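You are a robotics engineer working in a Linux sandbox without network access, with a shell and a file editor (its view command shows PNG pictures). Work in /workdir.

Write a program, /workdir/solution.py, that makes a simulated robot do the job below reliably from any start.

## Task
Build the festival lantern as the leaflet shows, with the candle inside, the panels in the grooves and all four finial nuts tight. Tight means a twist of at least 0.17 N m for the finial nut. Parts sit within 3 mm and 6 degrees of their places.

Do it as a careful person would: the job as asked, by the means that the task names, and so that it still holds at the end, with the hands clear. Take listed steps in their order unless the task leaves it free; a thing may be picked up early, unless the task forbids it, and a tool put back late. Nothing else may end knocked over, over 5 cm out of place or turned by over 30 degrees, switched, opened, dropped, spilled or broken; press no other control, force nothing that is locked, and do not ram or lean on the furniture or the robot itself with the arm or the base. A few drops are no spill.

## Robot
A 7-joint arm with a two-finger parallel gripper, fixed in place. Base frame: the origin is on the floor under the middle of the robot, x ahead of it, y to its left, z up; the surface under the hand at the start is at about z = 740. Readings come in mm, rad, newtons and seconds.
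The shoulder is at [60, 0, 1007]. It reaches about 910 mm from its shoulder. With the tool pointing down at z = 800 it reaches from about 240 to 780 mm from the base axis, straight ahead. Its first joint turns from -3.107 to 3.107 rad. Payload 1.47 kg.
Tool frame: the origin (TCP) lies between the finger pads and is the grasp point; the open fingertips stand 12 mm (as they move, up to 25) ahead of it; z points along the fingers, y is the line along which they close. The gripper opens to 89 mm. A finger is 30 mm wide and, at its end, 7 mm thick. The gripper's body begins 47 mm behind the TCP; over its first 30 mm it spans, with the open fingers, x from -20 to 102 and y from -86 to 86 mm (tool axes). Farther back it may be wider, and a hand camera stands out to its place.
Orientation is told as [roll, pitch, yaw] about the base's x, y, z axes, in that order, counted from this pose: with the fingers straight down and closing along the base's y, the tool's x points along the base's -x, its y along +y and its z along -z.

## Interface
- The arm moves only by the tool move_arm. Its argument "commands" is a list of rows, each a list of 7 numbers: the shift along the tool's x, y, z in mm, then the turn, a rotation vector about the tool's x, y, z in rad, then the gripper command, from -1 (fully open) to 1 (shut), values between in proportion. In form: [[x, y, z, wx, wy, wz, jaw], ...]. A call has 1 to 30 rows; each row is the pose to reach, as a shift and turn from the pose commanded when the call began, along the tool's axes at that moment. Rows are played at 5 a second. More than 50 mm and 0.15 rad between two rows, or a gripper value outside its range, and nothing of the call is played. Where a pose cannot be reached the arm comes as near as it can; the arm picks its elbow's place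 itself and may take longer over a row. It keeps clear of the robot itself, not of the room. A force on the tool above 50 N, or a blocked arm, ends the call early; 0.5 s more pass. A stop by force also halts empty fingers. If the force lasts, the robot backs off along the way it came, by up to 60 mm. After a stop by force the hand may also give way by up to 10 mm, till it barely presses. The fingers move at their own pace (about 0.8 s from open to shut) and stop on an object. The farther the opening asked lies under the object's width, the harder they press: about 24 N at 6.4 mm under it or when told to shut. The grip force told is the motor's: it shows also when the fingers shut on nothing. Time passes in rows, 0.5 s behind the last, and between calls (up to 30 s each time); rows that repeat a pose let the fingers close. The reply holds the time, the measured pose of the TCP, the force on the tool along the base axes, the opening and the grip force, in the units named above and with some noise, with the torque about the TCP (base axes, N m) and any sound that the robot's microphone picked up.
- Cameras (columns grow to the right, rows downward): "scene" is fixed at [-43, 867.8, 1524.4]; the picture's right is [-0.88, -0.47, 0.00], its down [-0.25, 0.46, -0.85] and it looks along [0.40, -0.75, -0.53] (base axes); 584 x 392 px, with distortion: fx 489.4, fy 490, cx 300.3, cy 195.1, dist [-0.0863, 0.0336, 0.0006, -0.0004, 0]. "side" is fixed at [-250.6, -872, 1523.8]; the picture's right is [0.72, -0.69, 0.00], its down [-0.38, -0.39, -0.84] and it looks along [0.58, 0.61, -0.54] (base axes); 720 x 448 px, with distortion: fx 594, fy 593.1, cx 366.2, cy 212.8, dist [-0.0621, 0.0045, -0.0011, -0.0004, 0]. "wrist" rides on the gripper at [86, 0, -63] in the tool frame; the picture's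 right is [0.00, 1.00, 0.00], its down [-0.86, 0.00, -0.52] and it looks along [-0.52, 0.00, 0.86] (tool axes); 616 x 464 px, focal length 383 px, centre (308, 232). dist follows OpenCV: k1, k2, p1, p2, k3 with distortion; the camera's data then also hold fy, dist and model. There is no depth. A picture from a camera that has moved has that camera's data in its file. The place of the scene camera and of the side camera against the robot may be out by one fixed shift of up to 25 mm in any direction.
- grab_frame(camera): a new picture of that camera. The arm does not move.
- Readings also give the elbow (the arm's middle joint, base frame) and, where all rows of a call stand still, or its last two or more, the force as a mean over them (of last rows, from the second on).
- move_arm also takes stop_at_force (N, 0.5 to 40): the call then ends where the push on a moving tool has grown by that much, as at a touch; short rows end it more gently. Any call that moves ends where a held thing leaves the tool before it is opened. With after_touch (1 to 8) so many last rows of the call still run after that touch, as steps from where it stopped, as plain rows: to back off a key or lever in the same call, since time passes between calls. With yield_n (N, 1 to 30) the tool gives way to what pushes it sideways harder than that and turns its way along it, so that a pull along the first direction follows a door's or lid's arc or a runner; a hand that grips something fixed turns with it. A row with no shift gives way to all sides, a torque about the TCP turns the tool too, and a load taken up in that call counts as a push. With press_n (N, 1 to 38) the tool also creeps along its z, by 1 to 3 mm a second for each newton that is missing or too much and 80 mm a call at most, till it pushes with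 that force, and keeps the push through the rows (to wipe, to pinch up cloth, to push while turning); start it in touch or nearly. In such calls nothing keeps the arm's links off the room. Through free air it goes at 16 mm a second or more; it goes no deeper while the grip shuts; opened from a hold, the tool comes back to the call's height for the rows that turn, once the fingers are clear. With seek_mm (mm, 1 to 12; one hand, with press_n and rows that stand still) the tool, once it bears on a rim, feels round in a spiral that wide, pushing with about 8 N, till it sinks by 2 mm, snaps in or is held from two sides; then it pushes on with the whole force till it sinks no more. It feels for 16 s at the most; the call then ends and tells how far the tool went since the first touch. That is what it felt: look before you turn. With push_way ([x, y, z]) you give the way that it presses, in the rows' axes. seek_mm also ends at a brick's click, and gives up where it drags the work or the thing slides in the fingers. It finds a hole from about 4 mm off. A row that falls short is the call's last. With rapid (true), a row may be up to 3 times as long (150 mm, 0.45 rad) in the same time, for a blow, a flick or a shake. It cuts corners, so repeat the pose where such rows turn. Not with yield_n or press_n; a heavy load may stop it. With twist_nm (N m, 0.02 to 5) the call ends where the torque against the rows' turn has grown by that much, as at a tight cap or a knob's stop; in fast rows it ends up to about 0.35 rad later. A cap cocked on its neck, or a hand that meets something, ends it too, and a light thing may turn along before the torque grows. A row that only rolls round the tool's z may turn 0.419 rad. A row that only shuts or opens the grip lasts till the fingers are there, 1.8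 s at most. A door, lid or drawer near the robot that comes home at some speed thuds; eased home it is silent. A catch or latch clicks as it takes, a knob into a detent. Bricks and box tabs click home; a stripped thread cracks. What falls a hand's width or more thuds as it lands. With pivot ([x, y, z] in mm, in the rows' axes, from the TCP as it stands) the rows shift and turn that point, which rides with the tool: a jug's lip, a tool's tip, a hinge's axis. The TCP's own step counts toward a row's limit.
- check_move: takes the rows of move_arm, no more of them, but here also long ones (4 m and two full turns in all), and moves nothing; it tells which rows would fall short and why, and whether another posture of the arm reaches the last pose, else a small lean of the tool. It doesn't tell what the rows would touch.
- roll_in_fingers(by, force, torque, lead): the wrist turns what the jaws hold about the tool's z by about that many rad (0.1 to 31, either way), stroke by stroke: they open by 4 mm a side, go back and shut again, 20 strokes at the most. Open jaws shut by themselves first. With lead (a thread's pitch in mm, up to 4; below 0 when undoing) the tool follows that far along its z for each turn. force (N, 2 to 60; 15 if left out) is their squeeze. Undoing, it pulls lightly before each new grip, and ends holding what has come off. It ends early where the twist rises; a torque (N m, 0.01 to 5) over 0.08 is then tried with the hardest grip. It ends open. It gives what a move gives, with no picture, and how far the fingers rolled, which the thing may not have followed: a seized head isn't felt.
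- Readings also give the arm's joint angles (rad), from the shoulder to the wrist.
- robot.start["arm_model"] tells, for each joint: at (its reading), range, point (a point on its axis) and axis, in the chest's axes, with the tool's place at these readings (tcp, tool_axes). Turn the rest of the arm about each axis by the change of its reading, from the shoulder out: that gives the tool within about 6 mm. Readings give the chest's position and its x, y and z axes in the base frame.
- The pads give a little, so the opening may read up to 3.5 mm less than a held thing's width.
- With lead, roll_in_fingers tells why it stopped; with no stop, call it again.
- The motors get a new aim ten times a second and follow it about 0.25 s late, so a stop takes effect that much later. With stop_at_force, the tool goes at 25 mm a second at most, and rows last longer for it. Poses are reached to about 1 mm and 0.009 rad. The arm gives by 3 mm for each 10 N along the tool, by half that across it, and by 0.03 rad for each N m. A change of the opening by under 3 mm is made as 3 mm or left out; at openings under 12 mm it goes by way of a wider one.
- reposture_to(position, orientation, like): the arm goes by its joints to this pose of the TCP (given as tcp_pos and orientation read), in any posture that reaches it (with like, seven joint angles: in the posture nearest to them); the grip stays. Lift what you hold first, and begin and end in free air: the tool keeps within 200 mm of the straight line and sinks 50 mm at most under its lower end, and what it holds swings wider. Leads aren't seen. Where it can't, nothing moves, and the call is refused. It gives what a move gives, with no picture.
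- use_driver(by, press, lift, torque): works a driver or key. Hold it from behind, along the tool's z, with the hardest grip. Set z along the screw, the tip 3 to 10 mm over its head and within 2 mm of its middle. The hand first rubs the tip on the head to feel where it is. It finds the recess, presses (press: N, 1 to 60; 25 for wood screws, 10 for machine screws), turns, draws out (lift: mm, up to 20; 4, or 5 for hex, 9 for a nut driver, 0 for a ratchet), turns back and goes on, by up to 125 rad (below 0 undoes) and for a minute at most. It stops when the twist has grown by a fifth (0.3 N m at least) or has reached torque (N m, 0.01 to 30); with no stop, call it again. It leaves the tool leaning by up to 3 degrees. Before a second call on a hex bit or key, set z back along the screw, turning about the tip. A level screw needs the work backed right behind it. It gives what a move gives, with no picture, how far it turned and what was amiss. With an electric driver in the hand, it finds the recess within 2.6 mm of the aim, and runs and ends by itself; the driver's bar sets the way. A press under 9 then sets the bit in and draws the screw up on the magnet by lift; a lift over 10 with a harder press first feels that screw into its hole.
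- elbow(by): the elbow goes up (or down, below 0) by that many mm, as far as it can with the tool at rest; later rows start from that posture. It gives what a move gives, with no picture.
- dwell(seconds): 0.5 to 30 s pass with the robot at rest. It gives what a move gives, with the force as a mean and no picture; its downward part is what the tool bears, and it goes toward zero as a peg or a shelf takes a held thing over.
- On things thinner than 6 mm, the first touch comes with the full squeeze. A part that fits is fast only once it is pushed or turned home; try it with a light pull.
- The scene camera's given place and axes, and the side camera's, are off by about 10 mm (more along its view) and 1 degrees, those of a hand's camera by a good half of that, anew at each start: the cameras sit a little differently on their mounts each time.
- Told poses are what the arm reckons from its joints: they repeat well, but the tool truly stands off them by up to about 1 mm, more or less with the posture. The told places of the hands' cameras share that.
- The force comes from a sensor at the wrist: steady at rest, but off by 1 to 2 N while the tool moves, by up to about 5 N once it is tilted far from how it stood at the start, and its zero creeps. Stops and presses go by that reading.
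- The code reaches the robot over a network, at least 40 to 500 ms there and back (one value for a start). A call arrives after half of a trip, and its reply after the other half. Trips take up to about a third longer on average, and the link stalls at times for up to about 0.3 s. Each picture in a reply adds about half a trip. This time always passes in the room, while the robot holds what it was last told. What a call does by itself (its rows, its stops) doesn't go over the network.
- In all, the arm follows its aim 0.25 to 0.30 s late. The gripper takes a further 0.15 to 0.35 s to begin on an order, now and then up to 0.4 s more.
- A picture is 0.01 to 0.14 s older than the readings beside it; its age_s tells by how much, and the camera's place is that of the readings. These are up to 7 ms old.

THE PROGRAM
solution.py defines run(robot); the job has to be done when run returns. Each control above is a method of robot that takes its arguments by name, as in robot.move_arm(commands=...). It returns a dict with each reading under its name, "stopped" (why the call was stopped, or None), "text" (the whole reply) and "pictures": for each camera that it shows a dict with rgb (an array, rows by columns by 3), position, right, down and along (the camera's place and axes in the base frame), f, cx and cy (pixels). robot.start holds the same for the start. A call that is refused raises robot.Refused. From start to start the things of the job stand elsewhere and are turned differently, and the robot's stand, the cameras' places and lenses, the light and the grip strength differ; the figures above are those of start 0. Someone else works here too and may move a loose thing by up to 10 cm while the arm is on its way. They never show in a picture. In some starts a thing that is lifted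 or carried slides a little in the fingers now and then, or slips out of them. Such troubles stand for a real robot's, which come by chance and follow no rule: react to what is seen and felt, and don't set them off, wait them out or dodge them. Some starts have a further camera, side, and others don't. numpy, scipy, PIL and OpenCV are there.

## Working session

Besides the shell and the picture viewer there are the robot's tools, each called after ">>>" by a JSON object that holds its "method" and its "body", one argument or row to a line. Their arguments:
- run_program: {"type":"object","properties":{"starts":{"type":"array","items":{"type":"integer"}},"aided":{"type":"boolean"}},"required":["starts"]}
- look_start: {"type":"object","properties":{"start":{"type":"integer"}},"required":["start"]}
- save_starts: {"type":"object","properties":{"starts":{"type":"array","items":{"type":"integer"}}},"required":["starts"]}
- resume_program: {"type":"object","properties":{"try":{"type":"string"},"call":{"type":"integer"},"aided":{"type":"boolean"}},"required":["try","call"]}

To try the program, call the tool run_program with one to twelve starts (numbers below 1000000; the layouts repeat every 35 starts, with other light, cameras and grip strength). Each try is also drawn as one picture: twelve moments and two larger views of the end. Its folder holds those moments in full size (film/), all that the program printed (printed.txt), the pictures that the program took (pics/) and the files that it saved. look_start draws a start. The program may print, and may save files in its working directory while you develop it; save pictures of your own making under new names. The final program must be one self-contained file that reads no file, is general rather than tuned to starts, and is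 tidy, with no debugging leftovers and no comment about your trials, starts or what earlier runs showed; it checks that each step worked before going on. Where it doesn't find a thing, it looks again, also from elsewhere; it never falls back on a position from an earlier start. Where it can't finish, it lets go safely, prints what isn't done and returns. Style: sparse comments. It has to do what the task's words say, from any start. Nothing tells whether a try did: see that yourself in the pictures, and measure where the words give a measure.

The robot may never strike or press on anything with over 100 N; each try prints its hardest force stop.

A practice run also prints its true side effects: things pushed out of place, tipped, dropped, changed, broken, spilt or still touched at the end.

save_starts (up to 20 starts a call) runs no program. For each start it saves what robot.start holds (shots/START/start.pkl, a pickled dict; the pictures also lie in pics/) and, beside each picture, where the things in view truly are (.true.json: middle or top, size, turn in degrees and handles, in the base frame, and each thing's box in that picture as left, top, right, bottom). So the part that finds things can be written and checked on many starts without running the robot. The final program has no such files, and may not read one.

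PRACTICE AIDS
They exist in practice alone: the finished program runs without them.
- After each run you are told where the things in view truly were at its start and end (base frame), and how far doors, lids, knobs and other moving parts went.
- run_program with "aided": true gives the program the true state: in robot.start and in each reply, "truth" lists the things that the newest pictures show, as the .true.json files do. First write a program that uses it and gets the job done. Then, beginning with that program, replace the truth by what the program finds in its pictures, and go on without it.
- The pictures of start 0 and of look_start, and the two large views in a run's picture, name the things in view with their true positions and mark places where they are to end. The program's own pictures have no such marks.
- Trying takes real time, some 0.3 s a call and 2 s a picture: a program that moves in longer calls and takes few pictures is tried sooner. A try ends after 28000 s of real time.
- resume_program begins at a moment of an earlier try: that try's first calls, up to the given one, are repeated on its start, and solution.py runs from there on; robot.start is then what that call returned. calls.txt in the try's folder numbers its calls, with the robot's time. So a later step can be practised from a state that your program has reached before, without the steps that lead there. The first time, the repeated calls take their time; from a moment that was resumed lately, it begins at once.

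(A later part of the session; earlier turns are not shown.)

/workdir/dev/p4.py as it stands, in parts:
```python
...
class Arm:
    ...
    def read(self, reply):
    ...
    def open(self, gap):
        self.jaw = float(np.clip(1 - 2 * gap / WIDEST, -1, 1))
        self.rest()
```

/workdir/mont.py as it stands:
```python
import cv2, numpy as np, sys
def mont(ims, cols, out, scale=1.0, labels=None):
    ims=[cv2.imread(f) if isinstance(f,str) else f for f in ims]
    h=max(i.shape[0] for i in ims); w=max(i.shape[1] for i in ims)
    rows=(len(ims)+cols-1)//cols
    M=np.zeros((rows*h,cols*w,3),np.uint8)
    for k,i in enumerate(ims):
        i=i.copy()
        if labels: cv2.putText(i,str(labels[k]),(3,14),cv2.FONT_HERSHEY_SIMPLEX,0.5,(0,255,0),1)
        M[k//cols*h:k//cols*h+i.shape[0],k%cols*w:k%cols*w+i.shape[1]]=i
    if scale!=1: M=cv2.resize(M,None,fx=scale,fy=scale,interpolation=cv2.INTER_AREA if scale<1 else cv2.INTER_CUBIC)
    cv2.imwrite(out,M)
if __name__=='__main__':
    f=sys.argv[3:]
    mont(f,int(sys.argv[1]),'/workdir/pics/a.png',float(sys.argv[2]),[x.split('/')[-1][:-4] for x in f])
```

```bash
cd /workdir && cat dev/p3.py dev/p4.py
```

```text
# ---------------------------------------------------------------- the parts
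# A shape is a list of convex bodies with their material; a body without one only hides others.
# Each part's origin is the middle of its underside.

ROD_AT, ROD_TOP = 48.0, 141.0
POST_HALF, POST_HEIGHT = 9.75, 100.0
PANEL_HALF, PANEL_HEIGHT = 41.5, 94.0
BOARD = 12.0
LEAFLET_SLOPE = 0.577
CORNERS = [flat(0, 0, 0, k * QUARTER) @ flat(ROD_AT, ROD_AT, 0) for k in range(4)]


def ring_piece(k):
    a = (k + np.array([0, 0.5, 1])) * np.pi / 8
    return np.array([[r * np.cos(b), r * np.sin(b), z] for b in a for r, z in ((20.1, 26), (20.1, 28.8), (23.9, 28.5))])


RODS = [(apply(C, lathe((2.7, 20), (2.9, ROD_TOP), n=8)), None) for C in CORNERS]
SOCKETS = [(apply(C @ flat(0, 0, 0, k * QUARTER), box(-13.7, 13.7, 10.65, 13.7, 25.8, 26.2)), "trim")
           for C in CORNERS for k in range(4)]
BASE = SOCKETS + [(ring_piece(k), "trim") for k in range(16)] + RODS
CANDLE = [(lathe((19, 0), (19, 46), (17.5, 48)), "cream"), (lathe((4, 48), (4, 68), n=8), None)]
ROOF_PLATE = [(box(-69, 69, -69, 69, 0, 5.5), "red"), (lathe((12, 20), (12, 55), n=12), None)]
ROOF = ROOF_PLATE + [(apply(C, lathe((3.2, 5.5))), "hole") for C in CORNERS]
POST_TOP = [(lathe((3, POST_HEIGHT)), "hole")]
POST = [(box(-POST_HALF, POST_HALF, -POST_HALF, POST_HALF, 0, POST_HEIGHT), "dark")]
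PANEL = [(box(-PANEL_HALF, PANEL_HALF, -1.5, 1.5, 0, PANEL_HEIGHT), "red")]
NUT = [(lathe((7, 0), (7, 4)), "brass"), (lathe((12, 4), (12, 14.5)), "brass"),
       (lathe((8.7, 14.5), (7, 18.5), (4, 22), (1.2, 24), n=16), "brass")]
POST_SEATS = [flat(x, y, BOARD) for x in (-35, 35) for y in (-35, 35)]
PANEL_SEATS = [flat(0, y, BOARD) for y in (-75, -25, 25, 75)]


def slab(hx, hy, T=np.eye(4)):
    return apply(T, box(-hx, hx, -hy, hy, 0, 0))


def leaflet_level(z):
    """The leaflet's white side margins at a height, and the strips beyond them."""
    y = z * LEAFLET_SLOPE
    return ("paper", z, [slab(5, 12, flat(x, y, 0)) for x in (-204, 204)], [slab(8, 12, flat(x, y, 0)) for x in (-222, 222)])


# What each thing looks like from above, and the turn after which it repeats. A layer is a material,
# its height, its outlines and, unless that is all around them, the outlines that are free of it.
PLANS = {
    "base": ([("trim", 27, [c for c, m in BASE if m])], QUARTER),
    "roof": ([("red", 6, [slab(69, 69)])], QUARTER),
    "candle": ([("wax", 48, [lathe((19, 0))])], None),
    "nut": ([("nut", 14, [lathe((12, 0))])], None),
    "post rack": ([("wood", BOARD, [slab(60, 60)]), ("dark", 110, [slab(10, 10, S) for S in POST_SEATS])], QUARTER),
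    "panel rack": ([("wood", BOARD, [slab(50, 95)]), ("red", 103, [slab(41, 4, S) for S in PANEL_SEATS])], np.pi),
    "nut board": ([("wood", BOARD, [slab(25, 100)])], np.pi),
    "leaflet": ([("paper", 8, [slab(210, 5, flat(0, 9, 0))], [slab(210, 8, flat(0, -10, 0))]),
                 ("print", 50, [slab(205, 18, flat(0, 50 * LEAFLET_SLOPE, 0))], [slab(20, 25, flat(x, 30, 0)) for x in (-235, 235)]),
                 leaflet_level(25)], 2 * np.pi),
}


def plan_view(views, material, z, xs, ys):
    """The views' mean of a material on the level z; nan where none of them sees."""
    grid = np.stack([*np.meshgrid(xs, ys), np.full((len(ys), len(xs)), z)], -1)
    total, count = np.zeros(grid.shape[:2], np.float32), np.zeros(grid.shape[:2], np.float32)
    for v in views:
        image = np.where(v.blind() > 0, np.float32(np.nan), np.clip(v.map(material), 0, 1))
        level = v.sample(image, v.project(grid))
        total += np.nan_to_num(level)
        count += np.isfinite(level)
    return np.where(count > 0, total / np.maximum(count, 1), np.float32(np.nan))


def stencil(layer, yaw, n, res, margin):
    def draw(outlines):
        mask = np.zeros((2 * n + 1, 2 * n + 1), np.uint8)
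        for corners in outlines:
            uv = (apply(flat(0, 0, 0, yaw), corners)[:, :2] / res + n) * 16
            cv2.fillConvexPoly(mask, cv2.convexHull(uv.round().astype(np.int32)), 1, shift=4)
        return mask

    inside = draw(layer[2])
    disc = cv2.getStructuringElement(cv2.MORPH_ELLIPSE, (2 * margin + 1,) * 2)
    around = draw(layer[3]) if len(layer) > 3 else cv2.dilate(inside, disc) - inside
    return (inside / inside.sum() - around / around.sum()).astype(np.float32)


def spot(views, plan, count=1, near=None, within=150, res=3.0):
    """The likeliest places of a thing on the table, best first, as (score, pose)."""
    layers, period = plan
    if near is None:
        xs, ys = np.arange(-250, 1050, res), np.arange(-900, 1000, res)
    else:
        xs, ys = (np.arange(c - within, c + within, res) for c in near[:2, 3])
    size = max(np.linalg.norm(c[:, :2], axis=1).max() for layer in layers for outlines in layer[2:] for c in outlines)
    margin = max(2, round(8 / res))
    n = int(size / res) + margin + 2
    maps = [np.nan_to_num(plan_view(views, m, TABLE + z, xs, ys), nan=0.2) for m, z, *_ in layers]
    yaws = [0.0] if period is None else np.arange(0, period, np.clip(2 * res / size, 0.04, 0.15))
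    best, turn = np.full(maps[0].shape, -1.0), np.zeros(maps[0].shape)
    for yaw in yaws:
        score = sum(cv2.filter2D(m, -1, stencil(layer, yaw, n, res, margin), borderType=cv2.BORDER_REPLICATE)
                    for m, layer in zip(maps, layers)) / len(layers)
        turn[score > best] = yaw
        best = np.maximum(best, score)
    X, Y = np.meshgrid(xs, ys)
    found = []
    for _ in range(count):
        k = np.unravel_index(np.argmax(best), best.shape)
        found.append((best[k], flat(X[k], Y[k], TABLE, turn[k])))
        best[np.hypot(X - X[k], Y - Y[k]) < min(1.5 * size, 60)] = -1
    return found


def calibrate(eye, views, base):
    """Corrects the camera's place on the hand so that all views agree on the lantern's base."""
    scale = np.array([6, 6, 6, 0.012, 0.012, 0.012, 30, 30, 0.3])
    x = np.r_[eye.fix[:3, 3] / 6, rotvec(eye.fix) / 0.012, np.zeros(4)]

    def unpack(x):
        d = x[:9] * scale
        return pose(d[:3], d[3:6]), nudged(base, (d[6], d[7], 0), (0, 0, d[8]))

    def solve(x, edges, scale):
        def errors(x):
            fix, T = unpack(x)
            return np.concatenate([misfit(v, T, e, v.told @ fix) for v, e in zip(views, edges)]) - x[-1]
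        weight = np.concatenate([e[3] for e in edges])
        x = robust_solve(errors, x, weight, np.ones(10), scale)
        return x, np.mean((np.abs(errors(x)) < 1.2) & (weight > 0.3))

    own = []
    for v in views:
        guess = spot([v], PLANS["base"], near=base, within=110, res=2.0)[0][1]
        T, share, _ = fit([v], BASE, guess, (10, 10, 10, 0.015, 0.015, 0.1), reaches=(5, 4, 2.5))
        own.append(T @ flat(0, 0, 0, -round((yaw_of(T) - yaw_of(base)) / QUARTER) * QUARTER)
                   if share > 0.6 and apart(T, base) < 35 else None)
    views, own = [v for v, T in zip(views, own) if T is not None], [T for T in own if T is not None]
    if len(views) < 3:
        return base, 0.0
    edges = [edge_points(v, BASE, T, (), 2.5) for v, T in zip(views, own)]
    for spread in (30, 5, 1.5):
        x, share = solve(x, edges, spread)
    for _ in range(2):
        eye.fix, T = unpack(x)
        x, share = solve(x, [edge_points(v, BASE, T, (), 2.5) for v in views], 0.6)
    eye.fix, T = unpack(x)
    for v in views:
        v.maps.pop("blind", None)
    return T, share


def groove_side(views, post, turns):
    """The post turned so that its grooves lie on its x and y sides, and how clearly they show."""
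    def colour(v, T, x, y):
        X = np.stack(np.meshgrid(x, y, [POST_HEIGHT]), -1).reshape(len(y), -1, 3)
        return v.sample(v.rgb, v.project(apply(T, X)), 0).mean((0, 1)) / v.white

    def notch(v, T):
        inside, *flanks = (colour(v, T, np.linspace(6.9, 8.9, 4), y + np.linspace(-1, 1, 4)) for y in (0, -4, 4))
        return np.sqrt(min(np.linalg.norm(inside - flank) for flank in flanks))

    def side(v, T):
        within, beyond = (np.array([colour(v, T, [x], y + np.linspace(-1, 1, 3)) for y in (-7, 7)]) for x in (9.0, 10.8))
        return np.sqrt(np.linalg.norm(within - beyond, axis=1)).mean()

    scores = []
    for turn in turns:
        sides = [post @ flat(0, 0, 0, turn + k * QUARTER) for k in range(4)]
        notches, outline = (np.mean([[f(v, T) for T in sides] for v in views], 0) for f in (notch, side))
        scores.append((notches[0] + notches[1] - notches[2] - notches[3], outline.sum()))
    best = np.argmax(np.sum(scores, 1))
    return post @ flat(0, 0, 0, turns[best]), scores[best][0]


NUT_MIDDLE = np.array([0, 0, 10.5])
NUT_RIMS = lathe((3.1, 0), (7.4, 0), (7.4, 4), (12, 4), (12, 14.5), (9.1, 14.5), n=28) - NUT_MIDDLE
NUT_DOME = lathe((7, 18.5), (4, 22), (1, 24), n=12) - NUT_MIDDLE
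NUT_PROFILE = np.array([[0, 3.99, 4, 14.5, 14.51, 18.5, 22, 24], [7.4, 7.4, 12, 12, 9.1, 7, 4, 0]]) - [[10.5], [0.4]]
NUT_RESTS = (0.0, 0.733, 1.571, 2.409)
BALL = [(lathe(*[(12.3 * np.sin(a), 12.3 * np.cos(a)) for a in np.linspace(0.2, 2.94, 7)], n=12), "brass")]


def nut_likeness(views, states):
    """How well a nut's rims and outline lie on edges, for rows of its middle's x, y, z, its tilt and that tilt's axis."""
    tilt, axis = states[:, 3:4], states[:, 4]
    R = Rotation.from_rotvec(tilt * np.c_[np.cos(axis), np.sin(axis), 0 * axis]).as_matrix()
    rims, ahead, dome = (X @ R.transpose(0, 2, 1) + states[:, None, :3]
                         for X in (NUT_RIMS, NUT_RIMS + 0.05 * np.cross(UP, NUT_RIMS), NUT_DOME))
    outward = lathe((1, 0), n=36)[:, :2]
    total = 0
    for v in views:
        def step(name, uv, d):
            return v.sample(v.map(name), uv - d, 0) - v.sample(v.map(name), uv + d, 0)

        sight = (v.pose[:3, 3] - states[:, :3])[:, None] @ R - NUT_RIMS
        sight /= np.linalg.norm(sight, axis=2, keepdims=True)
        Y = NUT_RIMS[:, None] + sight[:, :, None] * np.array([1, 2, 3.5, 5, 7, 10, 13])[:, None]
        seen = ~(np.hypot(Y[..., 0], Y[..., 1]) < np.interp(Y[..., 2], *NUT_PROFILE, left=0)).any(2)
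        uv = v.project(rims)
        along = v.project(ahead) - uv
        length = np.linalg.norm(along, axis=2)
        along *= 1.2 / length[..., None]
        across = along[..., ::-1] * [1, -1]
        seen &= np.minimum(*(v.sample(v.map("brass"), uv + k * across, 0) for k in (-1.5, 1.5))) > 0.45
        edge = np.tanh(np.maximum(np.abs(step("shade", uv, across)) - np.abs(step("shade", uv, along)), 0) / 0.12)
        total += ((edge - 0.4) * seen * length).sum(1) * np.linalg.norm(v.pose[:3, 3] - states[0, :3]) / v.f
        dark = np.clip((0.4 - v.sample(v.map("gold"), uv[:, None, :28].mean(2), 1)[:, 0]) / 0.15, -1, 1)
        total += 4 * dark * (sight[:, 0, 2] < -0.25)
        uv = np.concatenate([uv, v.project(dome)], 1)
        rim = np.take_along_axis(uv, np.argmax(uv @ outward.T, 1)[..., None], 1)
        total += 18 * np.tanh(step("brass", rim, 1.2 * outward) / 0.5).mean(1)
    return total / len(views)


def nut_pose(views, guess):
    """A nut's pose, upright or in one of the ways it rests when tipped over, and how well it fits."""
    leeway = (15, 15, 15, 0, 0, 0)
    fits = [fit(views, BALL, pose((*guess[:2, 3], TABLE + z)), leeway, reaches=(14, 8, 5, 5)) for z in (11, 11 + BOARD)]
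    middle = max(fits, key=lambda f: f[1])[0][:3, 3]
    steps = np.vstack([np.zeros(5), np.eye(5), -np.eye(5)]) * [1, 1, 1, 0, 0.15]
    best = []
    for tilt in NUT_RESTS:
        states = np.array([[*middle, tilt, a] for a in (np.arange(24) * np.pi / 12 if tilt else [0])])
        for size, keep in ((1.2, 24), (1, 10), (1, 5), (0.7, 4), (0.7, 3), (0.5, 2), (0.5, 2), (0.3, 1), (0.3, 1)):
            tries = states[:keep, None] + size * steps
            scores = nut_likeness(views, tries.reshape(-1, 5)).reshape(len(tries), -1)
            order = np.argsort(-scores.max(1))
            states = tries[order, scores.argmax(1)[order]]
        best.append((scores.max(), states[0]))
    score, (x, y, z, tilt, axis) = max(best, key=lambda b: b[0])
    return pose((x, y, z), (tilt * np.cos(axis), tilt * np.sin(axis), 0)) @ pose(-NUT_MIDDLE), score


# ---------------------------------------------------------------- the arm

HOME_AXES = np.diag([-1.0, 1.0, -1.0])
CAMERA_AT, CAMERA_LOOKS = np.array([87.0, 0, -63.5]), np.array([-0.517, 0, 0.856])
WIDEST = 88.8


class Setback(Exception):
    """A step did not work out; the message says how."""


class Chain:
    """The arm's kinematics, with the elbow kept up."""

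    def __init__(self, start):
        model, chest = start["arm_model"], np.array(start["chest position"])
        self.at, self.range = np.array(model["at"]), np.array(model["range"])
        self.points = np.array(model["point"]) + chest
        self.axes = np.array(model["axis"]) / np.linalg.norm(model["axis"], axis=1)[:, None]
        self.tool = pose(model["tcp"] + chest, Rotation.from_matrix(np.array(model["tool_axes"]).T).as_rotvec())

    def forward(self, q):
        T, points, axes = np.eye(4), np.zeros((7, 3)), np.zeros((7, 3))
        for i, R in enumerate(Rotation.from_rotvec(self.axes * (q - self.at)[:, None]).as_matrix()):
            points[i], axes[i] = apply(T, self.points[i]), T[:3, :3] @ self.axes[i]
            T[:3, 3] += T[:3, :3] @ (self.points[i] - R @ self.points[i])
            T[:3, :3] = T[:3, :3] @ R
        return T @ self.tool, points, axes

    def joints(self, T):
        """Joint angles for a tool pose, well inside their ranges, or None."""
        flange = T[:3, 3] - 247 * T[:3, 2]
        if np.linalg.norm(flange - SHOULDER) > 722:
            return None
        az = azimuth(flange)
        q, free = np.array([az, 0, 0, 1.8, 0, 1.3, wrap(az - yaw_of(T))]), [0, 1, 3, 4, 5, 6]
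        for _ in range(25):
            now, points, axes = self.forward(q)
            e = np.r_[T[:3, 3] - now[:3, 3], 300 * cv2.Rodrigues(T[:3, :3] @ now[:3, :3].T)[0][:, 0]]
            if np.abs(e).max() < 0.2:
                q[6] = wrap(q[6])
                inside = np.all(q > self.range[:, 0] + 0.12) and np.all(q < self.range[:, 1] - 0.12)
                return q if inside and q[3] > 0.68 and abs(q[4]) < 1.6 and q[5] > 0.12 else None
            J = np.vstack([np.cross(axes, now[:3, 3] - points).T, 300 * axes.T])[:, free]
            step = np.linalg.solve(J.T @ J + 25 * np.eye(6), J.T @ e)
            q[free] += step * min(1, 0.5 / np.abs(step).max())
        return None


def hand_boxes(gap):
    """The hand as boxes in the tool frame, mirrored in y: rows of x0, x1, y0, y1, z0, z1."""
    y, tip = gap / 2, fingertip(gap)
    return np.array([[-15, 15, y, y + 7, tip - 16, tip], [-15, 15, y, y + 13, tip - 45, tip - 16],
                     [-17, 17, y, y + 24, -60, tip - 42], [-12, 12, 0, 60 + 0.3 * gap, -105, -47],
                     [-28, 28, 0, 54, -110, -47], [-40, 40, 0, 54, -260, -110], [-60, -35, 0, 22, -155, -98],
                     [68, 106, 0, 18, -85, -46], [35, 80, 0, 8, -125, -70]], float)


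def distance_to_boxes(points, boxes):
    if not len(points):
        return np.inf
    P = np.c_[points[:, 0], np.abs(points[:, 1]), points[:, 2]][:, None]
    out = np.maximum(boxes[:, 0::2] - P, P - boxes[:, 1::2])
    return np.where(out.max(2) > 0, np.linalg.norm(np.maximum(out, 0), axis=2), out.max(2)).min()


def between(A, B, t):
    return A @ pose(t * (inv(A) @ B)[:3, 3], t * rotvec(inv(A) @ B))


def stepped(A, B, step):
    D = inv(A) @ B
    n = int(max(np.linalg.norm(D[:3, 3]) / step, np.linalg.norm(rotvec(D)) / 0.12) - 1e-6) + 1
    return [between(A, B, k / n) for k in range(1, n + 1)]


def mismatch(A, B):
    D = inv(A) @ B
    return np.linalg.norm(np.r_[D[:3, 3], 100 * rotvec(D)])


class Arm:
    """The robot's controls. T is the measured tool pose, aim the commanded one."""

    def __init__(self, robot):
        self.robot, self.chain, self.jaw = robot, Chain(robot.start), -1.0
        self.read(robot.start)
        self.aim = self.T

    def read(self, reply):
        self.reply = reply
        self.T = np.eye(4)
        self.T[:3, :3] = Rotation.from_euler("xyz", reply["orientation"]).as_matrix() @ HOME_AXES
        self.T[:3, 3] = reply["tcp_pos"]
        self.q, self.gap = np.array(reply["joint angles"]), reply["finger_gap"]
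        self.force = np.array(reply["wrist_force"])
        return reply["stopped"]

    @property
    def p(self):
        return self.T[:3, 3]

    def play(self, path, **options):
        """Moves through a list of poses. Gives the reason if it was stopped."""
        steps = [inv(self.aim) @ T for T in path]
        rows = [[*map(float, D[:3, 3]), *map(float, rotvec(D)), self.jaw] for D in steps]
        stopped = self.read(self.robot.move_arm(commands=rows, **options))
        if stopped:
            way = [between(A, B, t) for A, B in zip([self.aim] + path, path) for t in np.linspace(0, 1, 9)]
            near = min(way, key=lambda T: mismatch(T, self.T))
            self.aim = near if mismatch(near, self.T) < 1.5 else self.T
        else:
            self.aim = path[-1]
        return stopped

    def line(self, T, step=40.0, rest=0, **options):
        """Straight to T, `step` mm a row, then `rest` still rows."""
        path = stepped(self.aim, T, step) + [T] * rest
        for k in range(0, len(path), 30):
            stopped = self.play(path[k:k + 30], **options)
            if stopped:
                return stopped

    def shift(self, by, **options):
        return self.line(nudged(self.aim, by), **options)

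    def swing(self, T):
        angles = Rotation.from_matrix(T[:3, :3] @ HOME_AXES).as_euler("xyz")
        stopped = self.read(self.robot.reposture_to(position=T[:3, 3].tolist(), orientation=angles.tolist(),
                                                    like=self.chain.joints(T).tolist()))
        self.aim = self.T if stopped else T
        return stopped

    def rest(self):
        return self.play([self.aim] * 2)

    def open(self, gap):
        self.jaw = float(np.clip(1 - 2 * gap / WIDEST, -1, 1))
        self.rest()
```

```bash
cd /workdir && cat dev/off.py dev/build.py dev/xc.py dev/x5.py; ls dev runs
```

```text
import sys, pickle, json, os
sys.path.insert(0,'/workdir'); sys.path.insert(0,'/workdir/dev')
from mont import mont
for _p in ('p1','p2','p3','p4','p5','p6'):
    if os.path.exists(f'/workdir/dev/{_p}.py'): exec(compile(open(f'/workdir/dev/{_p}.py').read(),f'/workdir/dev/{_p}.py','exec'))
np.set_printoptions(precision=2,suppress=True,linewidth=170)
DS=(1,2,3,4,6,8,13,19,23,25,33,34)
def load(s,run='007'):
    S=pickle.load(open(f'/workdir/runs/{run}_start{s}/shots.pkl','rb'))
    eye=Eye([p['rgb'] for p in S[:7]]); V=[]
    for p in S:
        T=np.eye(4); T[:3,:3]=p['R']; T[:3,3]=p['tcp']
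        v=View(p,eye,T,p.get('gap',88.8)); v.name=p['name']; V.append(v)
    return eye,V
def truth(s,name):
    out=[]
    for x in json.load(open(f'/workdir/shots/{s%35}/pics/000_scene.true.json'))['things']:
        if x['name']==name: out.append(flat(x['centre'][0],x['centre'][1],x['foot_top_z'][0],np.radians(x['yaw'])))
    return out
def overlay(v,shape,T,hidden=(),scale=3,reach=2.5,pad=15,im=None):
    X,N,F,W=edge_points(v,shape,T,hidden,reach)
    uv=v.project(apply(T,X)); allp=v.project(apply(T,np.vstack([c for c,m in shape if m])))
    x0,y0=np.maximum(allp.min(0)-pad,0).astype(int); x1,y1=np.minimum(allp.max(0)+pad,[v.w,v.h]).astype(int)
    im=cv2.resize((v.rgb if im is None else im)[y0:y1,x0:x1,::-1],None,fx=scale,fy=scale,interpolation=cv2.INTER_CUBIC)
    e=misfit(v,T,(X,N,F,W))
    for u,w,r in zip(uv,W,e):
        cv2.circle(im,tuple(((u-[x0,y0]+.5)*scale*16-8).astype(int)),12,(0,255,0) if w>0.3 and abs(r)<1.2 else (255,0,255),-1,cv2.LINE_AA,4)
    return im
CAL=pickle.load(open('/workdir/dev/cal.pkl','rb')); ALL=pickle.load(open('/workdir/dev/all.pkl','rb'))
def tru(s,name):
    out=[]
    for x in ALL[s%35]:
        T=flat(x['centre'][0],x['centre'][1],x['foot_top_z'][0],np.radians(x['yaw']))
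        if x['name']==name and all(apart(T,o)>6 for o in out): out.append(T)
    return out
import sys,os
parts=[f'/workdir/dev/{p}.py' for p in ('p1','p2','p3','p4','p5','p6') if os.path.exists(f'/workdir/dev/{p}.py')]
s=''.join(open(p).read() for p in parts)
for extra in sys.argv[1:]: s+='\n\n'+open(f'/workdir/dev/{extra}.py').read()
open('/workdir/solution.py','w').write(s); compile(s,'solution.py','exec')
import pickle, os
np.set_printoptions(precision=2,suppress=True,linewidth=170)
class X:
    def __init__(s,robot,start=0):
        s.robot=robot
        s0=pickle.load(open(f'/workdir/shots/{start}/start.pkl','rb'))
        if 'tcp_pos' not in robot.start: robot.start.update(robot.dwell(seconds=0.5))
        for k in ('arm_model','chest position'): robot.start.setdefault(k,s0[k])
        s.A=Arm(robot); s.eye=Eye([s0['pictures']['wrist']['rgb']]); s.SH=[]; s.start=start
    def tr(s,n):
        import json
        return [flat(*x['centre'][:2],x['foot_top_z'][0],np.radians(x['yaw'])) for x in json.load(open(f'/workdir/shots/{s.start}/pics/000_scene.true.json'))['things'] if x['name']==n]
    def look(s,name):
        A=s.A; r=s.robot.grab_frame(camera='wrist'); pic=r['pictures']['wrist']; v=View(pic,s.eye,A.T.copy(),A.gap); s.truth=r.get('truth')
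        s.SH.append(dict(pic,tcp=A.p.copy(),R=A.T[:3,:3].copy(),name=name,gap=A.gap)); pickle.dump(s.SH,open('shots.pkl','wb')); return v
    def go(s,T):
        A=s.A
        if A.p[2]<1010: A.shift((0,0,1015-A.p[2]))
        U=T.copy(); U[2,3]=max(1015,T[2,3]); A.swing(U); A.line(T,rest=2)
    def st(s,t):
        A=s.A; print('   ',t,A.p,A.force,np.array(A.reply['wrist_torque']),A.gap,A.reply['finger_force'],(A.reply['stopped'] or '')[:40],A.reply.get('sound',''))
    def peck(s,T,depth,spacing=1.3,name=''):
        A=s.A
        pts=[(0,0)]+[(spacing*np.cos(a),spacing*np.sin(a)) for a in np.arange(6)*np.pi/3]+[(2*spacing*np.cos(a),2*spacing*np.sin(a)) for a in np.arange(12)*np.pi/6]
        for o in pts:
            U=nudged(T,(*o,0)); A.line(U,rest=1)
            if not A.line(nudged(U,(0,0,-depth)),step=1.5,stop_at_force=3): s.st(f'{name} in {o}'); return True
            s.st(f'{name} stuck {np.round(o,1)}')
        return False
def run(robot):
    x=X(robot); A,eye,look,go,st,tr=x.A,x.eye,x.look,x.go,x.st,x.tr
    def tell(t):
        look(t); print('  ',t,[(q['centre'],q['yaw']) for q in x.truth if q['name']=='lantern base' or (q['name']=='finial nut' and q['centre'][2]>800)],A.reply['wrist_torque'],round(np.degrees(yaw_of(A.T)),1),A.reply['stopped'],A.reply.get('sound'))
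    for i in range(3):
        r=robot.roll_in_fingers(by=31,force=15,torque=0.22,lead=0.8); A.read(r); A.aim=A.T; st('roll'); print(r['fingers rolled'],r['strokes']); tell('rolled')
        if r['stopped']: break
    for tq in (0.15,0.18,0.22,0.26,0.3,0.36,0.45):
        A.open(10); tell('grip')
        A.play([A.aim@flat(0,0,0,0.02*k) for k in range(1,21)],twist_nm=tq); tell(f'twist {tq}')
        A.open(34); tell('open')
dev:
__pycache__
all.pkl
build.py
c6.npy
cal.pkl
lib0.py
off.py
p1.py
p2.py
p3.py
p4.py
state0.pkl
t_nut.py
t_nut2.py
vis0.py
x1.py
x2.py
x3.py
x4.py
x5.py
xc.py

runs:
003_start1
004_start0
005_start0
006_start0
007_start1
007_start13
007_start19
007_start2
007_start23
007_start25
007_start3
007_start33
007_start34
007_start4
007_start6
007_start8
008_start0
009_start0
010_start0
011_start0
012_start0
013_start0
```

View /workdir/start0/pics/000_scene.png

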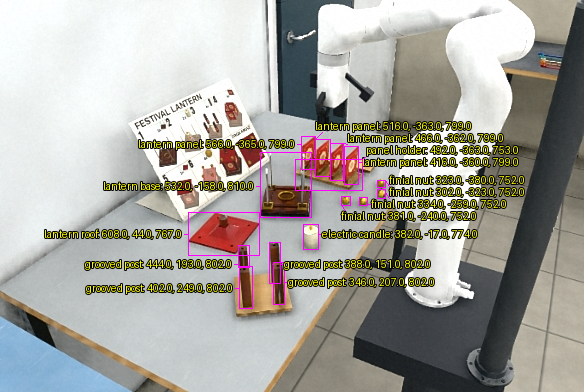

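```bash
cd /workdir && python3 - <<'E'
exec(open('dev/off.py').read())
for x in ALL[0]: print(x)
for s in (1,): 
    for x in ALL[s]: print(x['name'],x['centre'],x['yaw'],x['foot_top_z'],x.get('size'))
E
cat dev/x3.py | head -80
```

```text
{'name': 'lantern base', 'centre': [532.0, -158.0, 810.0], 'size': [138.0, 138.0, 141.0], 'yaw': -65.0, 'tilt': 0, 'foot_top_z': [740.0, 881.0], 'box': [307, 168, 380, 254]}
{'name': 'electric candle', 'centre': [382.0, -18.0, 774.0], 'size': [38.0, 38.0, 68.0], 'yaw': -77.0, 'tilt': 0, 'foot_top_z': [740.0, 808.0], 'box': [263, 186, 278, 207]}
{'name': 'lantern roof', 'centre': [608.0, 44.0, 767.0], 'size': [138.0, 138.0, 55.0], 'yaw': 6.0, 'tilt': 0, 'foot_top_z': [740.0, 795.0], 'box': [188, 212, 259, 255]}
{'name': 'grooved post', 'centre': [402.0, 249.0, 802.0], 'size': [20.0, 20.0, 100.0], 'yaw': -53.0, 'tilt': 0, 'foot_top_z': [752.0, 852.0], 'box': [236, 105, 248, 134]}
{'name': 'grooved post', 'centre': [444.0, 192.0, 802.0], 'size': [20.0, 20.0, 100.0], 'yaw': 37.0, 'tilt': 0, 'foot_top_z': [752.0, 852.0], 'box': [256, 113, 268, 143]}
{'name': 'grooved post', 'centre': [346.0, 207.0, 802.0], 'size': [20.0, 20.0, 100.0], 'yaw': 127.0, 'tilt': 0, 'foot_top_z': [752.0, 852.0]}
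{'name': 'grooved post', 'centre': [388.0, 151.0, 802.0], 'size': [20.0, 20.0, 100.0], 'yaw': -143.0, 'tilt': 0, 'foot_top_z': [752.0, 852.0], 'box': [242, 129, 256, 159]}
{'name': 'lantern panel', 'centre': [416.0, -360.0, 799.0], 'size': [83.0, 3.0, 94.0], 'yaw': -92.0, 'tilt': 1, 'foot_top_z': [752.0, 846.0], 'box': [335, 276, 358, 322]}
{'name': 'lantern panel', 'centre': [466.0, -362.0, 799.0], 'size': [83.0, 3.0, 94.0], 'yaw': -92.0, 'tilt': 1, 'foot_top_z': [752.0, 846.0], 'box': [353, 267, 379, 314]}
{'name': 'lantern panel', 'centre': [516.0, -363.0, 799.0], 'size': [83.0, 3.0, 94.0], 'yaw': -92.0, 'tilt': 1, 'foot_top_z': [752.0, 846.0], 'box': [315, 139, 330, 176]}
{'name': 'lantern panel', 'centre': [566.0, -365.0, 799.0], 'size': [83.0, 3.0, 94.0], 'yaw': -92.0, 'tilt': 1, 'foot_top_z': [752.0, 846.0], 'box': [390, 250, 419, 296]}
{'name': 'finial nut', 'centre': [381.0, -240.0, 752.0], 'size': [24.0, 24.0, 24.0], 'yaw': -67.0, 'tilt': 0, 'foot_top_z': [740.0, 764.0], 'box': [301, 264, 312, 274]}
{'name': 'finial nut', 'centre': [302.0, -323.0, 752.0], 'size': [24.0, 24.0, 24.0], 'yaw': 16.0, 'tilt': 0, 'foot_top_z': [740.0, 764.0], 'box': [285, 307, 297, 319]}
{'name': 'finial nut', 'centre': [323.0, -380.0, 752.0], 'size': [24.0, 24.0, 24.0], 'yaw': 130.0, 'tilt': 0, 'foot_top_z': [740.0, 764.0], 'box': [305, 326, 316, 339]}
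{'name': 'finial nut', 'centre': [334.0, -259.0, 752.0], 'size': [24.0, 24.0, 24.0], 'yaw': 106.0, 'tilt': 0, 'foot_top_z': [740.0, 764.0], 'box': [287, 277, 298, 289]}
{'name': 'panel holder', 'centre': [492.0, -363.0, 753.0], 'size': [100.0, 190.0, 26.0], 'yaw': -92.0, 'tilt': 0, 'foot_top_z': [740.0, 766.0], 'box': [295, 159, 362, 190]}
{'name': 'lantern roof', 'centre': [608.0, 43.0, 767.0], 'size': [138.0, 138.0, 55.0], 'yaw': 6.0, 'tilt': 0, 'foot_top_z': [740.0, 795.0], 'box': [301, 135, 365, 185]}
{'name': 'lantern panel', 'centre': [516.0, -364.0, 799.0], 'size': [83.0, 3.0, 94.0], 'yaw': -92.0, 'tilt': 1, 'foot_top_z': [752.0, 846.0], 'box': [372, 258, 400, 305]}
{'name': 'post holder', 'centre': [395.0, 200.0, 755.0], 'size': [120.0, 120.0, 30.0], 'yaw': -53.0, 'tilt': 0, 'foot_top_z': [740.0, 770.0], 'box': [233, 128, 274, 166]}
lantern base [611.0, 446.0, 810.0] -116.0 [740.0, 881.0] [138.0, 138.0, 141.0]
electric candle [509.0, 282.0, 774.0] 59.0 [740.0, 808.0] [38.0, 38.0, 68.0]
lantern roof [462.0, 635.0, 767.0] -32.0 [740.0, 795.0] [138.0, 138.0, 55.0]
grooved post [280.0, 569.0, 802.0] -39.0 [752.0, 852.0] [20.0, 20.0, 100.0]
grooved post [335.0, 525.0, 802.0] 51.0 [752.0, 852.0] [20.0, 20.0, 100.0]
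grooved post [236.0, 515.0, 802.0] 141.0 [752.0, 852.0] [20.0, 20.0, 100.0]
grooved post [291.0, 471.0, 802.0] -129.0 [752.0, 852.0] [20.0, 20.0, 100.0]
lantern panel [669.0, 172.0, 799.0] -17.0 [752.0, 846.0] [83.0, 3.0, 94.0]
lantern panel [684.0, 220.0, 799.0] -17.0 [752.0, 846.0] [83.0, 3.0, 94.0]
lantern panel [698.0, 268.0, 799.0] -17.0 [752.0, 846.0] [83.0, 3.0, 94.0]
lantern panel [712.0, 316.0, 799.0] -17.0 [752.0, 846.0] [83.0, 3.0, 94.0]
finial nut [783.0, 30.0, 750.0] 114.0 [730.0, 770.0] [24.0, 24.0, 24.0]
finial nut [515.0, 132.0, 752.0] -101.0 [740.0, 764.0] [24.0, 24.0, 24.0]
finial nut [755.0, 13.0, 752.0] 3.0 [740.0, 764.0] [24.0, 24.0, 24.0]
finial nut [611.0, 69.0, 752.0] -72.0 [740.0, 764.0] [24.0, 24.0, 24.0]
post holder [286.0, 520.0, 755.0] -39.0 [740.0, 770.0] [120.0, 120.0, 30.0]
def run(robot):
    x=X(robot); A=x.A
    aim=[None]
    def err(t):
        D=inv(aim[0])@A.T; print(f'{t:12s}',D[:3,3],np.degrees(rotvec(D)),'tip',apply(D,[0,0,100])-[0,0,100],A.reply['time_s'])
    def mv(T,step=40,rest=0,t='',**o):
        D=inv(aim[0])@T; m=np.r_[D[:3,3],rotvec(D)]; n=int(max(np.linalg.norm(m[:3])/step,np.linalg.norm(m[3:])/0.12))+1
        A.play([m*min(k/n,1) for k in range(1,n+rest+1)],**o); aim[0]=T; err(t)
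    for P,h in (([508,-222,1015],0.5),([650,100,1015],-1.5)):
        T=downward(P,h); A.swing(T); aim[0]=T; err('swing')
        for i in range(3): mv(aim[0],rest=1,t='rest')
        robot.dwell(seconds=2); A.read(robot.dwell(seconds=2)); err('dwell')
        mv(nudged(T,(0,0,-26)),t='down fast')
        for i in range(2): mv(aim[0],rest=1,t='rest')
        for i in range(6): mv(nudged(aim[0],(0,0,-4)),step=2,t='down slow',stop_at_force=4)
        for i in range(4): mv(nudged(aim[0],(0.3,0,0)),t='x+.3')
        for i in range(4): mv(nudged(aim[0],(0,0.3,0)),t='y+.3')
        for i in range(3):
            mv(nudged(aim[0],(0,0,4)),t='up'); mv(nudged(aim[0],(0,0,-4)),step=1,t='down',stop_at_force=4)
    print(A.reply.keys())
```

```bash
cd /workdir && ls runs/011_start0 runs/011_start0/film runs/009_start0/pics | head -70; cat runs/011_start0/printed.txt | head -120
```

```text
runs/009_start0/pics:
000_scene.json
000_scene.png
000_side.json
000_side.png
000_wrist.json
000_wrist.png
003_wrist.json
003_wrist.png
008_wrist.json
008_wrist.png
013_wrist.json
013_wrist.png
018_wrist.json
018_wrist.png
023_wrist.json
023_wrist.png
027_wrist.json
027_wrist.png
032_wrist.json
032_wrist.png
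040_wrist.json
040_wrist.png
046_wrist.json
046_wrist.png
053_wrist.json
053_wrist.png
055_wrist.json
055_wrist.png
058_wrist.json
058_wrist.png
064_wrist.json
064_wrist.png
072_wrist.json
072_wrist.png
080_wrist.json
080_wrist.png
082_wrist.json
082_wrist.png
085_wrist.json
085_wrist.png
091_wrist.json
091_wrist.png
098_wrist.json
098_wrist.png
106_wrist.json
106_wrist.png
108_wrist.json
108_wrist.png
110_wrist.json
110_wrist.png
116_wrist.json
116_wrist.png
124_wrist.json
124_wrist.png
131_wrist.json
131_wrist.png
133_wrist.json
133_wrist.png
135_wrist.json
135_wrist.png
141_wrist.json
141_wrist.png
148_wrist.json
148_wrist.png
151_wrist.json
151_wrist.png
155_wrist.json
155_wrist.png
160_wrist.json
    down [ 531.9 -158.2  812.2] [ 0.  -0.3  0.8] [0.07 0.01 0.  ] 37.5 18.8 stopped in row 12: the force on the tool 
    post stuck [0 0] [ 596.  -180.8  980.2] [-0.3  0.2  0.2] [0.05 0.03 0.  ] 20.0 23.5 stopped in row 8: the force on the tool  
    post stuck [1.3 0. ] [ 597.2 -181.6  981. ] [ 0.2 -0.3  0.1] [ 0.03 -0.01  0.  ] 20.0 23.7 stopped in row 7: the force on the tool  
    post stuck [0.7 1.1] [ 596.1 -180.8  979.6] [ 0.2 -0.2 -0.4] [0.02 0.12 0.  ] 20.0 24.5 stopped in row 7: the force on the tool  
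    post in (np.float64(-0.6499999999999997), np.float64(1.1258330249197703)) [ 595.7 -180.3  965.1] [0.1 0.  0. ] [-0.01  0.02  0.  ] 20.0 23.5  
    seat [ 595.8 -180.5  862. ] [ 0.  -0.1  0.5] [0.02 0.01 0.  ] 20.0 23.3 stopped in row 9: the force on the tool  
    post stuck [0 0] [554.9 -94.3 980.3] [-0.2  0.1  0. ] [0.04 0.   0.  ] 20.0 23.7 stopped in row 7: the force on the tool  
    post stuck [1.3 0. ] [556.3 -94.8 981.5] [-0.1  0.2  0.4] [-0.04 -0.05  0.  ] 20.0 23.9 stopped in row 7: the force on the tool  
    post stuck [0.7 1.1] [555.2 -93.7 980.5] [-0.6  0.1 -0.4] [-0.04  0.03  0.  ] 20.0 24.0 stopped in row 7: the force on the tool  
    post in (np.float64(-0.6499999999999997), np.float64(1.1258330249197703)) [554.5 -93.6 965.3] [ 0.2  0.  -0.2] [0.   0.03 0.01] 20.0 23.9  
    seat [554.7 -93.9 862.4] [ 0.4 -0.2  0.7] [0.   0.06 0.  ] 20.0 24.2 stopped in row 8: the force on the tool  
    post stuck [0 0] [ 467.8 -135.3  979.8] [ 0.1 -0.3 -0.3] [0.05 0.02 0.  ] 20.0 23.8 stopped in row 7: the force on the tool  
    post stuck [1.3 0. ] [ 469.8 -135.6  981.2] [0.2 0.1 0.4] [-0.01 -0.01  0.  ] 20.0 23.4 stopped in row 7: the force on the tool  
    post stuck [0.7 1.1] [ 468.9 -134.6  981. ] [ 0.5 -0.3  0.5] [0.06 0.06 0.  ] 20.0 24.1 stopped in row 6: the force on the tool  
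    post in (np.float64(-0.6499999999999997), np.float64(1.1258330249197703)) [ 467.3 -134.7  964.9] [ 0.3 -0.7  0. ] [-0.04 -0.04  0.  ] 20.0 23.7  
    seat [ 467.6 -134.7  862.1] [ 0.4 -0.3  0.6] [-0.07 -0.03  0.  ] 20.0 23.9 stopped in row 8: the force on the tool  
    post stuck [0 0] [ 509.6 -222.2  980.8] [0.3 0.4 0.8] [-0.08  0.02  0.  ] 20.0 23.6 stopped in row 7: the force on the tool  
    post stuck [1.3 0. ] [ 510.8 -222.6  981.1] [0.3 0.2 0.4] [-0.03  0.03  0.  ] 20.0 23.6 stopped in row 7: the force on the tool  
    post stuck [0.7 1.1] [ 509.9 -221.   980.8] [ 0.3 -0.2  0.4] [ 0.02  0.02 -0.01] 20.0 23.6 stopped in row 7: the force on the tool  
    post in (np.float64(-0.6499999999999997), np.float64(1.1258330249197703)) [ 508.6 -221.4  965.6] [ 0.3 -0.2 -0.3] [0.03 0.04 0.01] 20.0 24.3  
    seat [ 508.8 -221.3  862. ] [0.  0.3 0.1] [-0.03  0.05 -0.01] 20.0 24.0 stopped in row 8: the force on the tool  
POSTS DONE 248.0
    panel in (0, 0) [ 575.4 -137.5  940.4] [ 0.4  0.1 -0.3] [0.   0.07 0.  ] 2.8 20.9  
    slide [ 575.3 -138.   869.3] [ 0.5 -0.1 -0.1] [0.01 0.08 0.  ] 2.8 20.5  
    seat [ 576.3 -138.1  861. ] [ 0.  -0.2  0.2] [0.01 0.05 0.  ] 2.8 20.9 stopped in row 8: the force on the tool  
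    panel in (0, 0) [ 511.7 -115.1  940. ] [ 0.6 -0.1  0. ] [0.04 0.09 0.  ] 2.8 21.0  
    slide [ 511.8 -114.9  869.3] [ 0.4 -0.1 -0.2] [0.01 0.05 0.01] 2.8 21.0  
    seat [ 511.9 -115.1  861.6] [ 0.2 -0.1  0.8] [0.04 0.06 0.  ] 2.8 21.1 stopped in row 7: the force on the tool  
    panel stuck [0 0] [ 489.8 -180.3  955.8] [ 0.1 -0.6  0.7] [0.11 0.01 0.  ] 2.8 20.9 stopped in row 7: the force on the tool  
    panel stuck [1.3 0. ] [ 490.9 -180.1  955.9] [0.4 0.1 0.7] [-0.02  0.04  0.01] 2.8 21.2 stopped in row 7: the force on the tool  
    panel stuck [0.7 1.1] [ 490.2 -179.3  956.3] [ 0.7 -0.2  0.8] [0.03 0.07 0.  ] 2.8 20.8 stopped in row 6: the force on the tool  
    panel in (np.float64(-0.6499999999999997), np.float64(1.1258330249197703)) [ 488.6 -179.   939.9] [ 0.6 -0.2 -0.1] [0.03 0.08 0.  ] 2.8 21.2  
    slide [ 488.8 -179.1  870.2] [ 0.3 -0.4 -0.1] [0.06 0.05 0.  ] 2.8 21.0  
    seat [ 489.  -179.   860.9] [ 0.3 -0.4  0.8] [ 0.07  0.06 -0.01] 2.8 21.2 stopped in row 8: the force on the tool  
    panel stuck [0 0] [ 553.8 -202.9  959.6] [ 0.4 -0.2  0.5] [0.04 0.09 0.  ] 2.8 21.0 stopped in row 5: the force on the tool  
    panel stuck [1.3 0. ] [ 555.1 -203.5  959.6] [0.2 0.4 0.4] [-0.05  0.07  0.  ] 2.8 21.0 stopped in row 5: the force on the tool  
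    panel in (np.float64(0.6500000000000001), np.float64(1.12583302491977)) [ 553.4 -201.8  939.1] [ 0.5 -0.2 -0.2] [0.04 0.08 0.01] 2.8 21.2  
    slide [ 553.3 -201.8  870.1] [ 0.8  0.1 -0.2] [-0.02  0.12  0.  ] 2.8 20.6  
    seat [ 553.7 -201.8  864.6] [0.  0.2 0.7] [ 0.    0.06 -0.01] 2.8 20.9 stopped in row 6: the force on the tool  
PANELS DONE 423.6
roof [607.93  43.42 740.  ] 6.203432032771858 0.9727520435967303 357
    grip [607.8  43.5 795.1] [ 0.4 -0.3 -0.1] [0.03 0.09 0.01] 22.8 24.0  
    lift [608.   43.5 824.9] [ 0.5 -0.3 -1.3] [0.04 0.08 0.  ] 22.8 23.8  
    hover [ 531.8 -158.4  941.8] [ 0.4  0.  -1.1] [0.01 0.06 0.  ] 22.8 24.0  
    roof in (0, 0) [ 532.5 -158.6  928.1] [ 0.4 -0.2 -1.1] [0.04 0.06 0.  ] 22.8 23.8  
    seat [ 532.3 -158.5  916.8] [ 0.1 -0.1  0.3] [0.02 0.02 0.  ] 22.8 23.9 stopped in row 9: the force on the tool  
ROOF DONE 477.9
nut [ 380.58 -240.14  740.  ] 0.7017543859649122 40
    grip [ 380.7 -240.1  768. ] [ 0.4 -0.1 -0.1] [0.02 0.07 0.  ] 23.7 23.9  
    lift [ 380.3 -240.   797.7] [ 0.4 -0.2 -0.9] [0.03 0.06 0.  ] 23.7 23.6  
    hover [ 596.  -181.7  914.9] [ 0.1 -0.1 -0.5] [0.02 0.01 0.  ] 23.7 23.8  
    nut down [ 595.9 -181.3  901.7] [-0.3  0.7  0.3] [0.02 0.07 0.  ] 23.7 24.6 stopped in row 14: the force on the tool 
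```

```bash
cd /workdir && cat dev/x2.py dev/x1.py | head -120; ls pics | head -50
```

```text
def run(robot):
    x=X(robot); A,eye,look,go,st,tr=x.A,x.eye,x.look,x.go,x.st,x.tr
    B=tr('lantern base')[0]; V=[]
    for dh in (-2.4,-0.8,0.8,2.4):
        go(downward(B[:3,3]+[0,0,215],azimuth(B[:3,3])+dh)); V.append(look('base'))
    for da in (-0.35,0.35):
        a=azimuth(B[:3,3])+da; T=leaned(downward([60+520*np.cos(a),520*np.sin(a),1180],a),0.54); go(T); V.append(look('survey'))
    B,share=calibrate(eye,V,B); print(B[:3,3],np.degrees(yaw_of(B)),share,eye.fix[:3,3])
    pickle.dump((eye.fix,B),open('/workdir/dev/state0.pkl','wb'))
    yb=yaw_of(B); h=azimuth(B[:3,3]); hb=h+wrap(yb-h,QUARTER)
    C=tr('electric candle')[0]; A.open(60); go(downward(C[:3,3]+[0,0,130],0)); v=look('candle'); C,q,n=fit([v],CANDLE,C,ROUND); print('candle',C[:3,3],q,n)
    A.line(downward(C[:3,3]+[0,0,50],0),step=15); A.open(32); st('grip')
    go(downward(B[:3,3]+[0,0,215],hb)); look('candle_held'); st('hover')
    A.line(downward(B[:3,3]+[0,0,90],hb),step=25,rest=1); A.line(downward(B[:3,3]+[0,0,55],hb),step=2,stop_at_force=4); st('down')
    A.open(52); A.shift((0,0,140),rest=2); look('candle_in')
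    for k,P in enumerate(tr('grooved post')):
        A.shift((0,0,50)); A.open(38)
        tg=B@CORNERS[k]@flat(0,0,0,np.pi)
        j=min(range(4),key=lambda j:max(abs(wrap(yaw_of(P)+j*QUARTER-azimuth(P[:3,3]))),abs(wrap(yaw_of(tg)+j*QUARTER-h))))
        G=downward([0,0,100],j*QUARTER)
        go(nudged(P@G,(0,0,70))); v=look('post'); P,q,n=fit([v],POST_TOP,P,ROUND); print('post',P[:3,3],q,n)
        A.line(P@G,step=15,rest=1); look('post_pre'); A.open(10); look('post_grip'); A.shift((0,0,30),step=6)
        T=nudged(tg@G,(0,0,141+8)); go(T); look('post_held')
        s=A.line(nudged(T,(0,0,-30)),step=2,stop_at_force=4); st('enter')
        A.line(downward([*A.p[:2],740+100+32],yaw_of(T)),step=5,stop_at_force=8)
        A.shift((0,0,-22),step=2,stop_at_force=6); st('seat')
        A.open(34); A.shift((0,0,70),step=15,rest=1); look('post_in')
    for dh in (-1.6,0,1.6):
        go(downward(B[:3,3]+[0,0,215],hb+dh)); look('posts_in')
    print('POSTS DONE',A.reply['time_s'])
    for k,P in enumerate(tr('lantern panel')):
        A.open(24)
        tg=B@flat(0,0,0,k*QUARTER)@flat(0,48,22)
        hp=azimuth(P[:3,3])+wrap(yaw_of(P)-azimuth(P[:3,3]),np.pi); ht=h+wrap(yaw_of(tg)-h,np.pi)
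        go(downward(P[:3,3]+[0,0,94+90],hp+(QUARTER if wrap(hp-azimuth(P[:3,3]))<0 else -QUARTER))); look('panel_across')
        go(downward(P[:3,3]+[0,0,94+60],hp)); look('panel_along')
        A.line(downward(P[:3,3]+[0,0,94],hp),step=15,rest=1); look('panel_pre'); A.open(0); st('grip'); look('panel_grip'); A.shift((0,0,30),step=6); st('lift')
        off=[(0,0),(0,0),(1.5,0),(0,1.5)][k]
        T=downward(tg[:3,3]+[0,0,100+94+8],ht)@pose((*off,0)); go(T); look('panel_held'); st('hover')
        s=A.line(nudged(T,(0,0,-30)),step=2,stop_at_force=4); st('enter')
        if s:
            look('panel_stuck')
            for o in [(0,0),(1,0),(-1,0),(0,1),(0,-1),(1,1),(-1,1),(1,-1),(-1,-1)]:
                T=downward(tg[:3,3]+[0,0,100+94+4],ht)@pose((*o,0)); A.line(T,rest=1)
                s=A.line(nudged(T,(0,0,-24)),step=2,stop_at_force=4); st(f'try{o}')
                if not s: break
            else: return
        A.line(downward([*A.p[:2],762+94+10],ht),step=5,stop_at_force=8); st('slide')
        A.shift((0,0,-22),step=2,stop_at_force=6); st('seat')
        A.open(16); A.shift((0,0,70),step=15,rest=1); look('panel_in')
    for dh in (-1.6,0,1.6):
        go(downward(B[:3,3]+[0,0,215],hb+dh)); look('panels_in')
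    print('PANELS DONE',A.reply['time_s'])
import pickle
np.set_printoptions(precision=2,suppress=True,linewidth=170)
def run(robot):
    A=Arm(robot); eye=Eye(robot.start['pictures']['wrist']['rgb']); SH=[]
    def look(name):
        pic=robot.grab_frame(camera='wrist')['pictures']['wrist']; v=View(pic,eye,A.T.copy(),A.gap)
        SH.append(dict(pic,tcp=A.p.copy(),R=A.T[:3,:3].copy(),name=name,gap=A.gap)); pickle.dump(SH,open('shots.pkl','wb')); return v
    def go(T):
        if A.p[2]<1010: A.shift((0,0,1015-A.p[2]))
        U=T.copy(); U[2,3]=max(1015,T[2,3]); A.swing(U); A.line(T,rest=2)
    def st(s): print('   ',s,A.p,A.force,A.gap,A.reply['finger_force'],A.reply['stopped'],A.reply.get('sound',''))
    tr=lambda n:[flat(*x['centre'][:2],x['foot_top_z'][0],np.radians(x['yaw'])) for x in robot.start['truth'] if x['name']==n]
    B=tr('lantern base')[0]; V=[]
    for dh in (-2.4,-0.8,0.8,2.4):
        go(downward(B[:3,3]+[0,0,215],azimuth(B[:3,3])+dh)); V.append(look('base'))
    for da in (-0.35,0.35):
        a=azimuth(B[:3,3])+da; T=leaned(downward([60+520*np.cos(a),520*np.sin(a),1180],a),0.54); go(T); V.append(look('survey'))
    B,share=calibrate(eye,V,B); print(B[:3,3],np.degrees(yaw_of(B)),share,eye.fix[:3,3])
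    yb=yaw_of(B); h=azimuth(B[:3,3]); hb=h+wrap(yb-h,QUARTER)
    C=tr('electric candle')[0]; A.open(60); go(downward(C[:3,3]+[0,0,130],0)); v=look('candle'); C,q,n=fit([v],CANDLE,C,ROUND); print('candle',C[:3,3],q,n)
    A.line(downward(C[:3,3]+[0,0,50],0),step=15); A.open(32); st('grip')
    go(downward(B[:3,3]+[0,0,215],hb)); look('candle_held'); st('hover')
    A.line(downward(B[:3,3]+[0,0,90],hb),step=25,rest=1); A.line(downward(B[:3,3]+[0,0,55],hb),step=2,stop_at_force=4); st('down'); print(A.reply['text'])
    A.open(52); 
    for k,P in enumerate(tr('grooved post')):
        A.shift((0,0,100)); A.open(38)
        tg=B@CORNERS[k]@flat(0,0,0,np.pi)
        j=min(range(4),key=lambda j:max(abs(wrap(yaw_of(P)+j*QUARTER-azimuth(P[:3,3]))),abs(wrap(yaw_of(tg)+j*QUARTER-h))))
        G=downward([0,0,100],j*QUARTER)
        go(nudged(P@G,(0,0,70))); v=look('post'); P,q,n=fit([v],POST_TOP,P,ROUND); print('post',P[:3,3],q,n)
        A.line(P@G,step=15,rest=1); A.open(10); st('grip'); A.shift((0,0,30),step=6); st('lift')
        off=[(0,0),(1.0,0),(0,2.0),(2.5,-2.5)][k]
        T=nudged(tg@G,(*off,141+8)); go(T); look('post_held'); st('hover')
        s=A.line(nudged(T,(0,0,-30)),step=2,stop_at_force=4); st('enter')
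        if s:
            A.play([np.zeros(6)]*3,press_n=8,seek_mm=5); st('seek'); print(A.reply['text'].split('time_s')[0])
        if A.p[2]<741+141+96:
            A.line(downward([*A.p[:2],740+100+32],yaw_of(T)),step=5,stop_at_force=8); st('slide')
            A.shift((0,0,-22),step=2,stop_at_force=6); st('seat')
        A.open(34); A.shift((0,0,70),step=15,rest=1); look('post_in')
a.png
b.png
m1.png
m2.png
```

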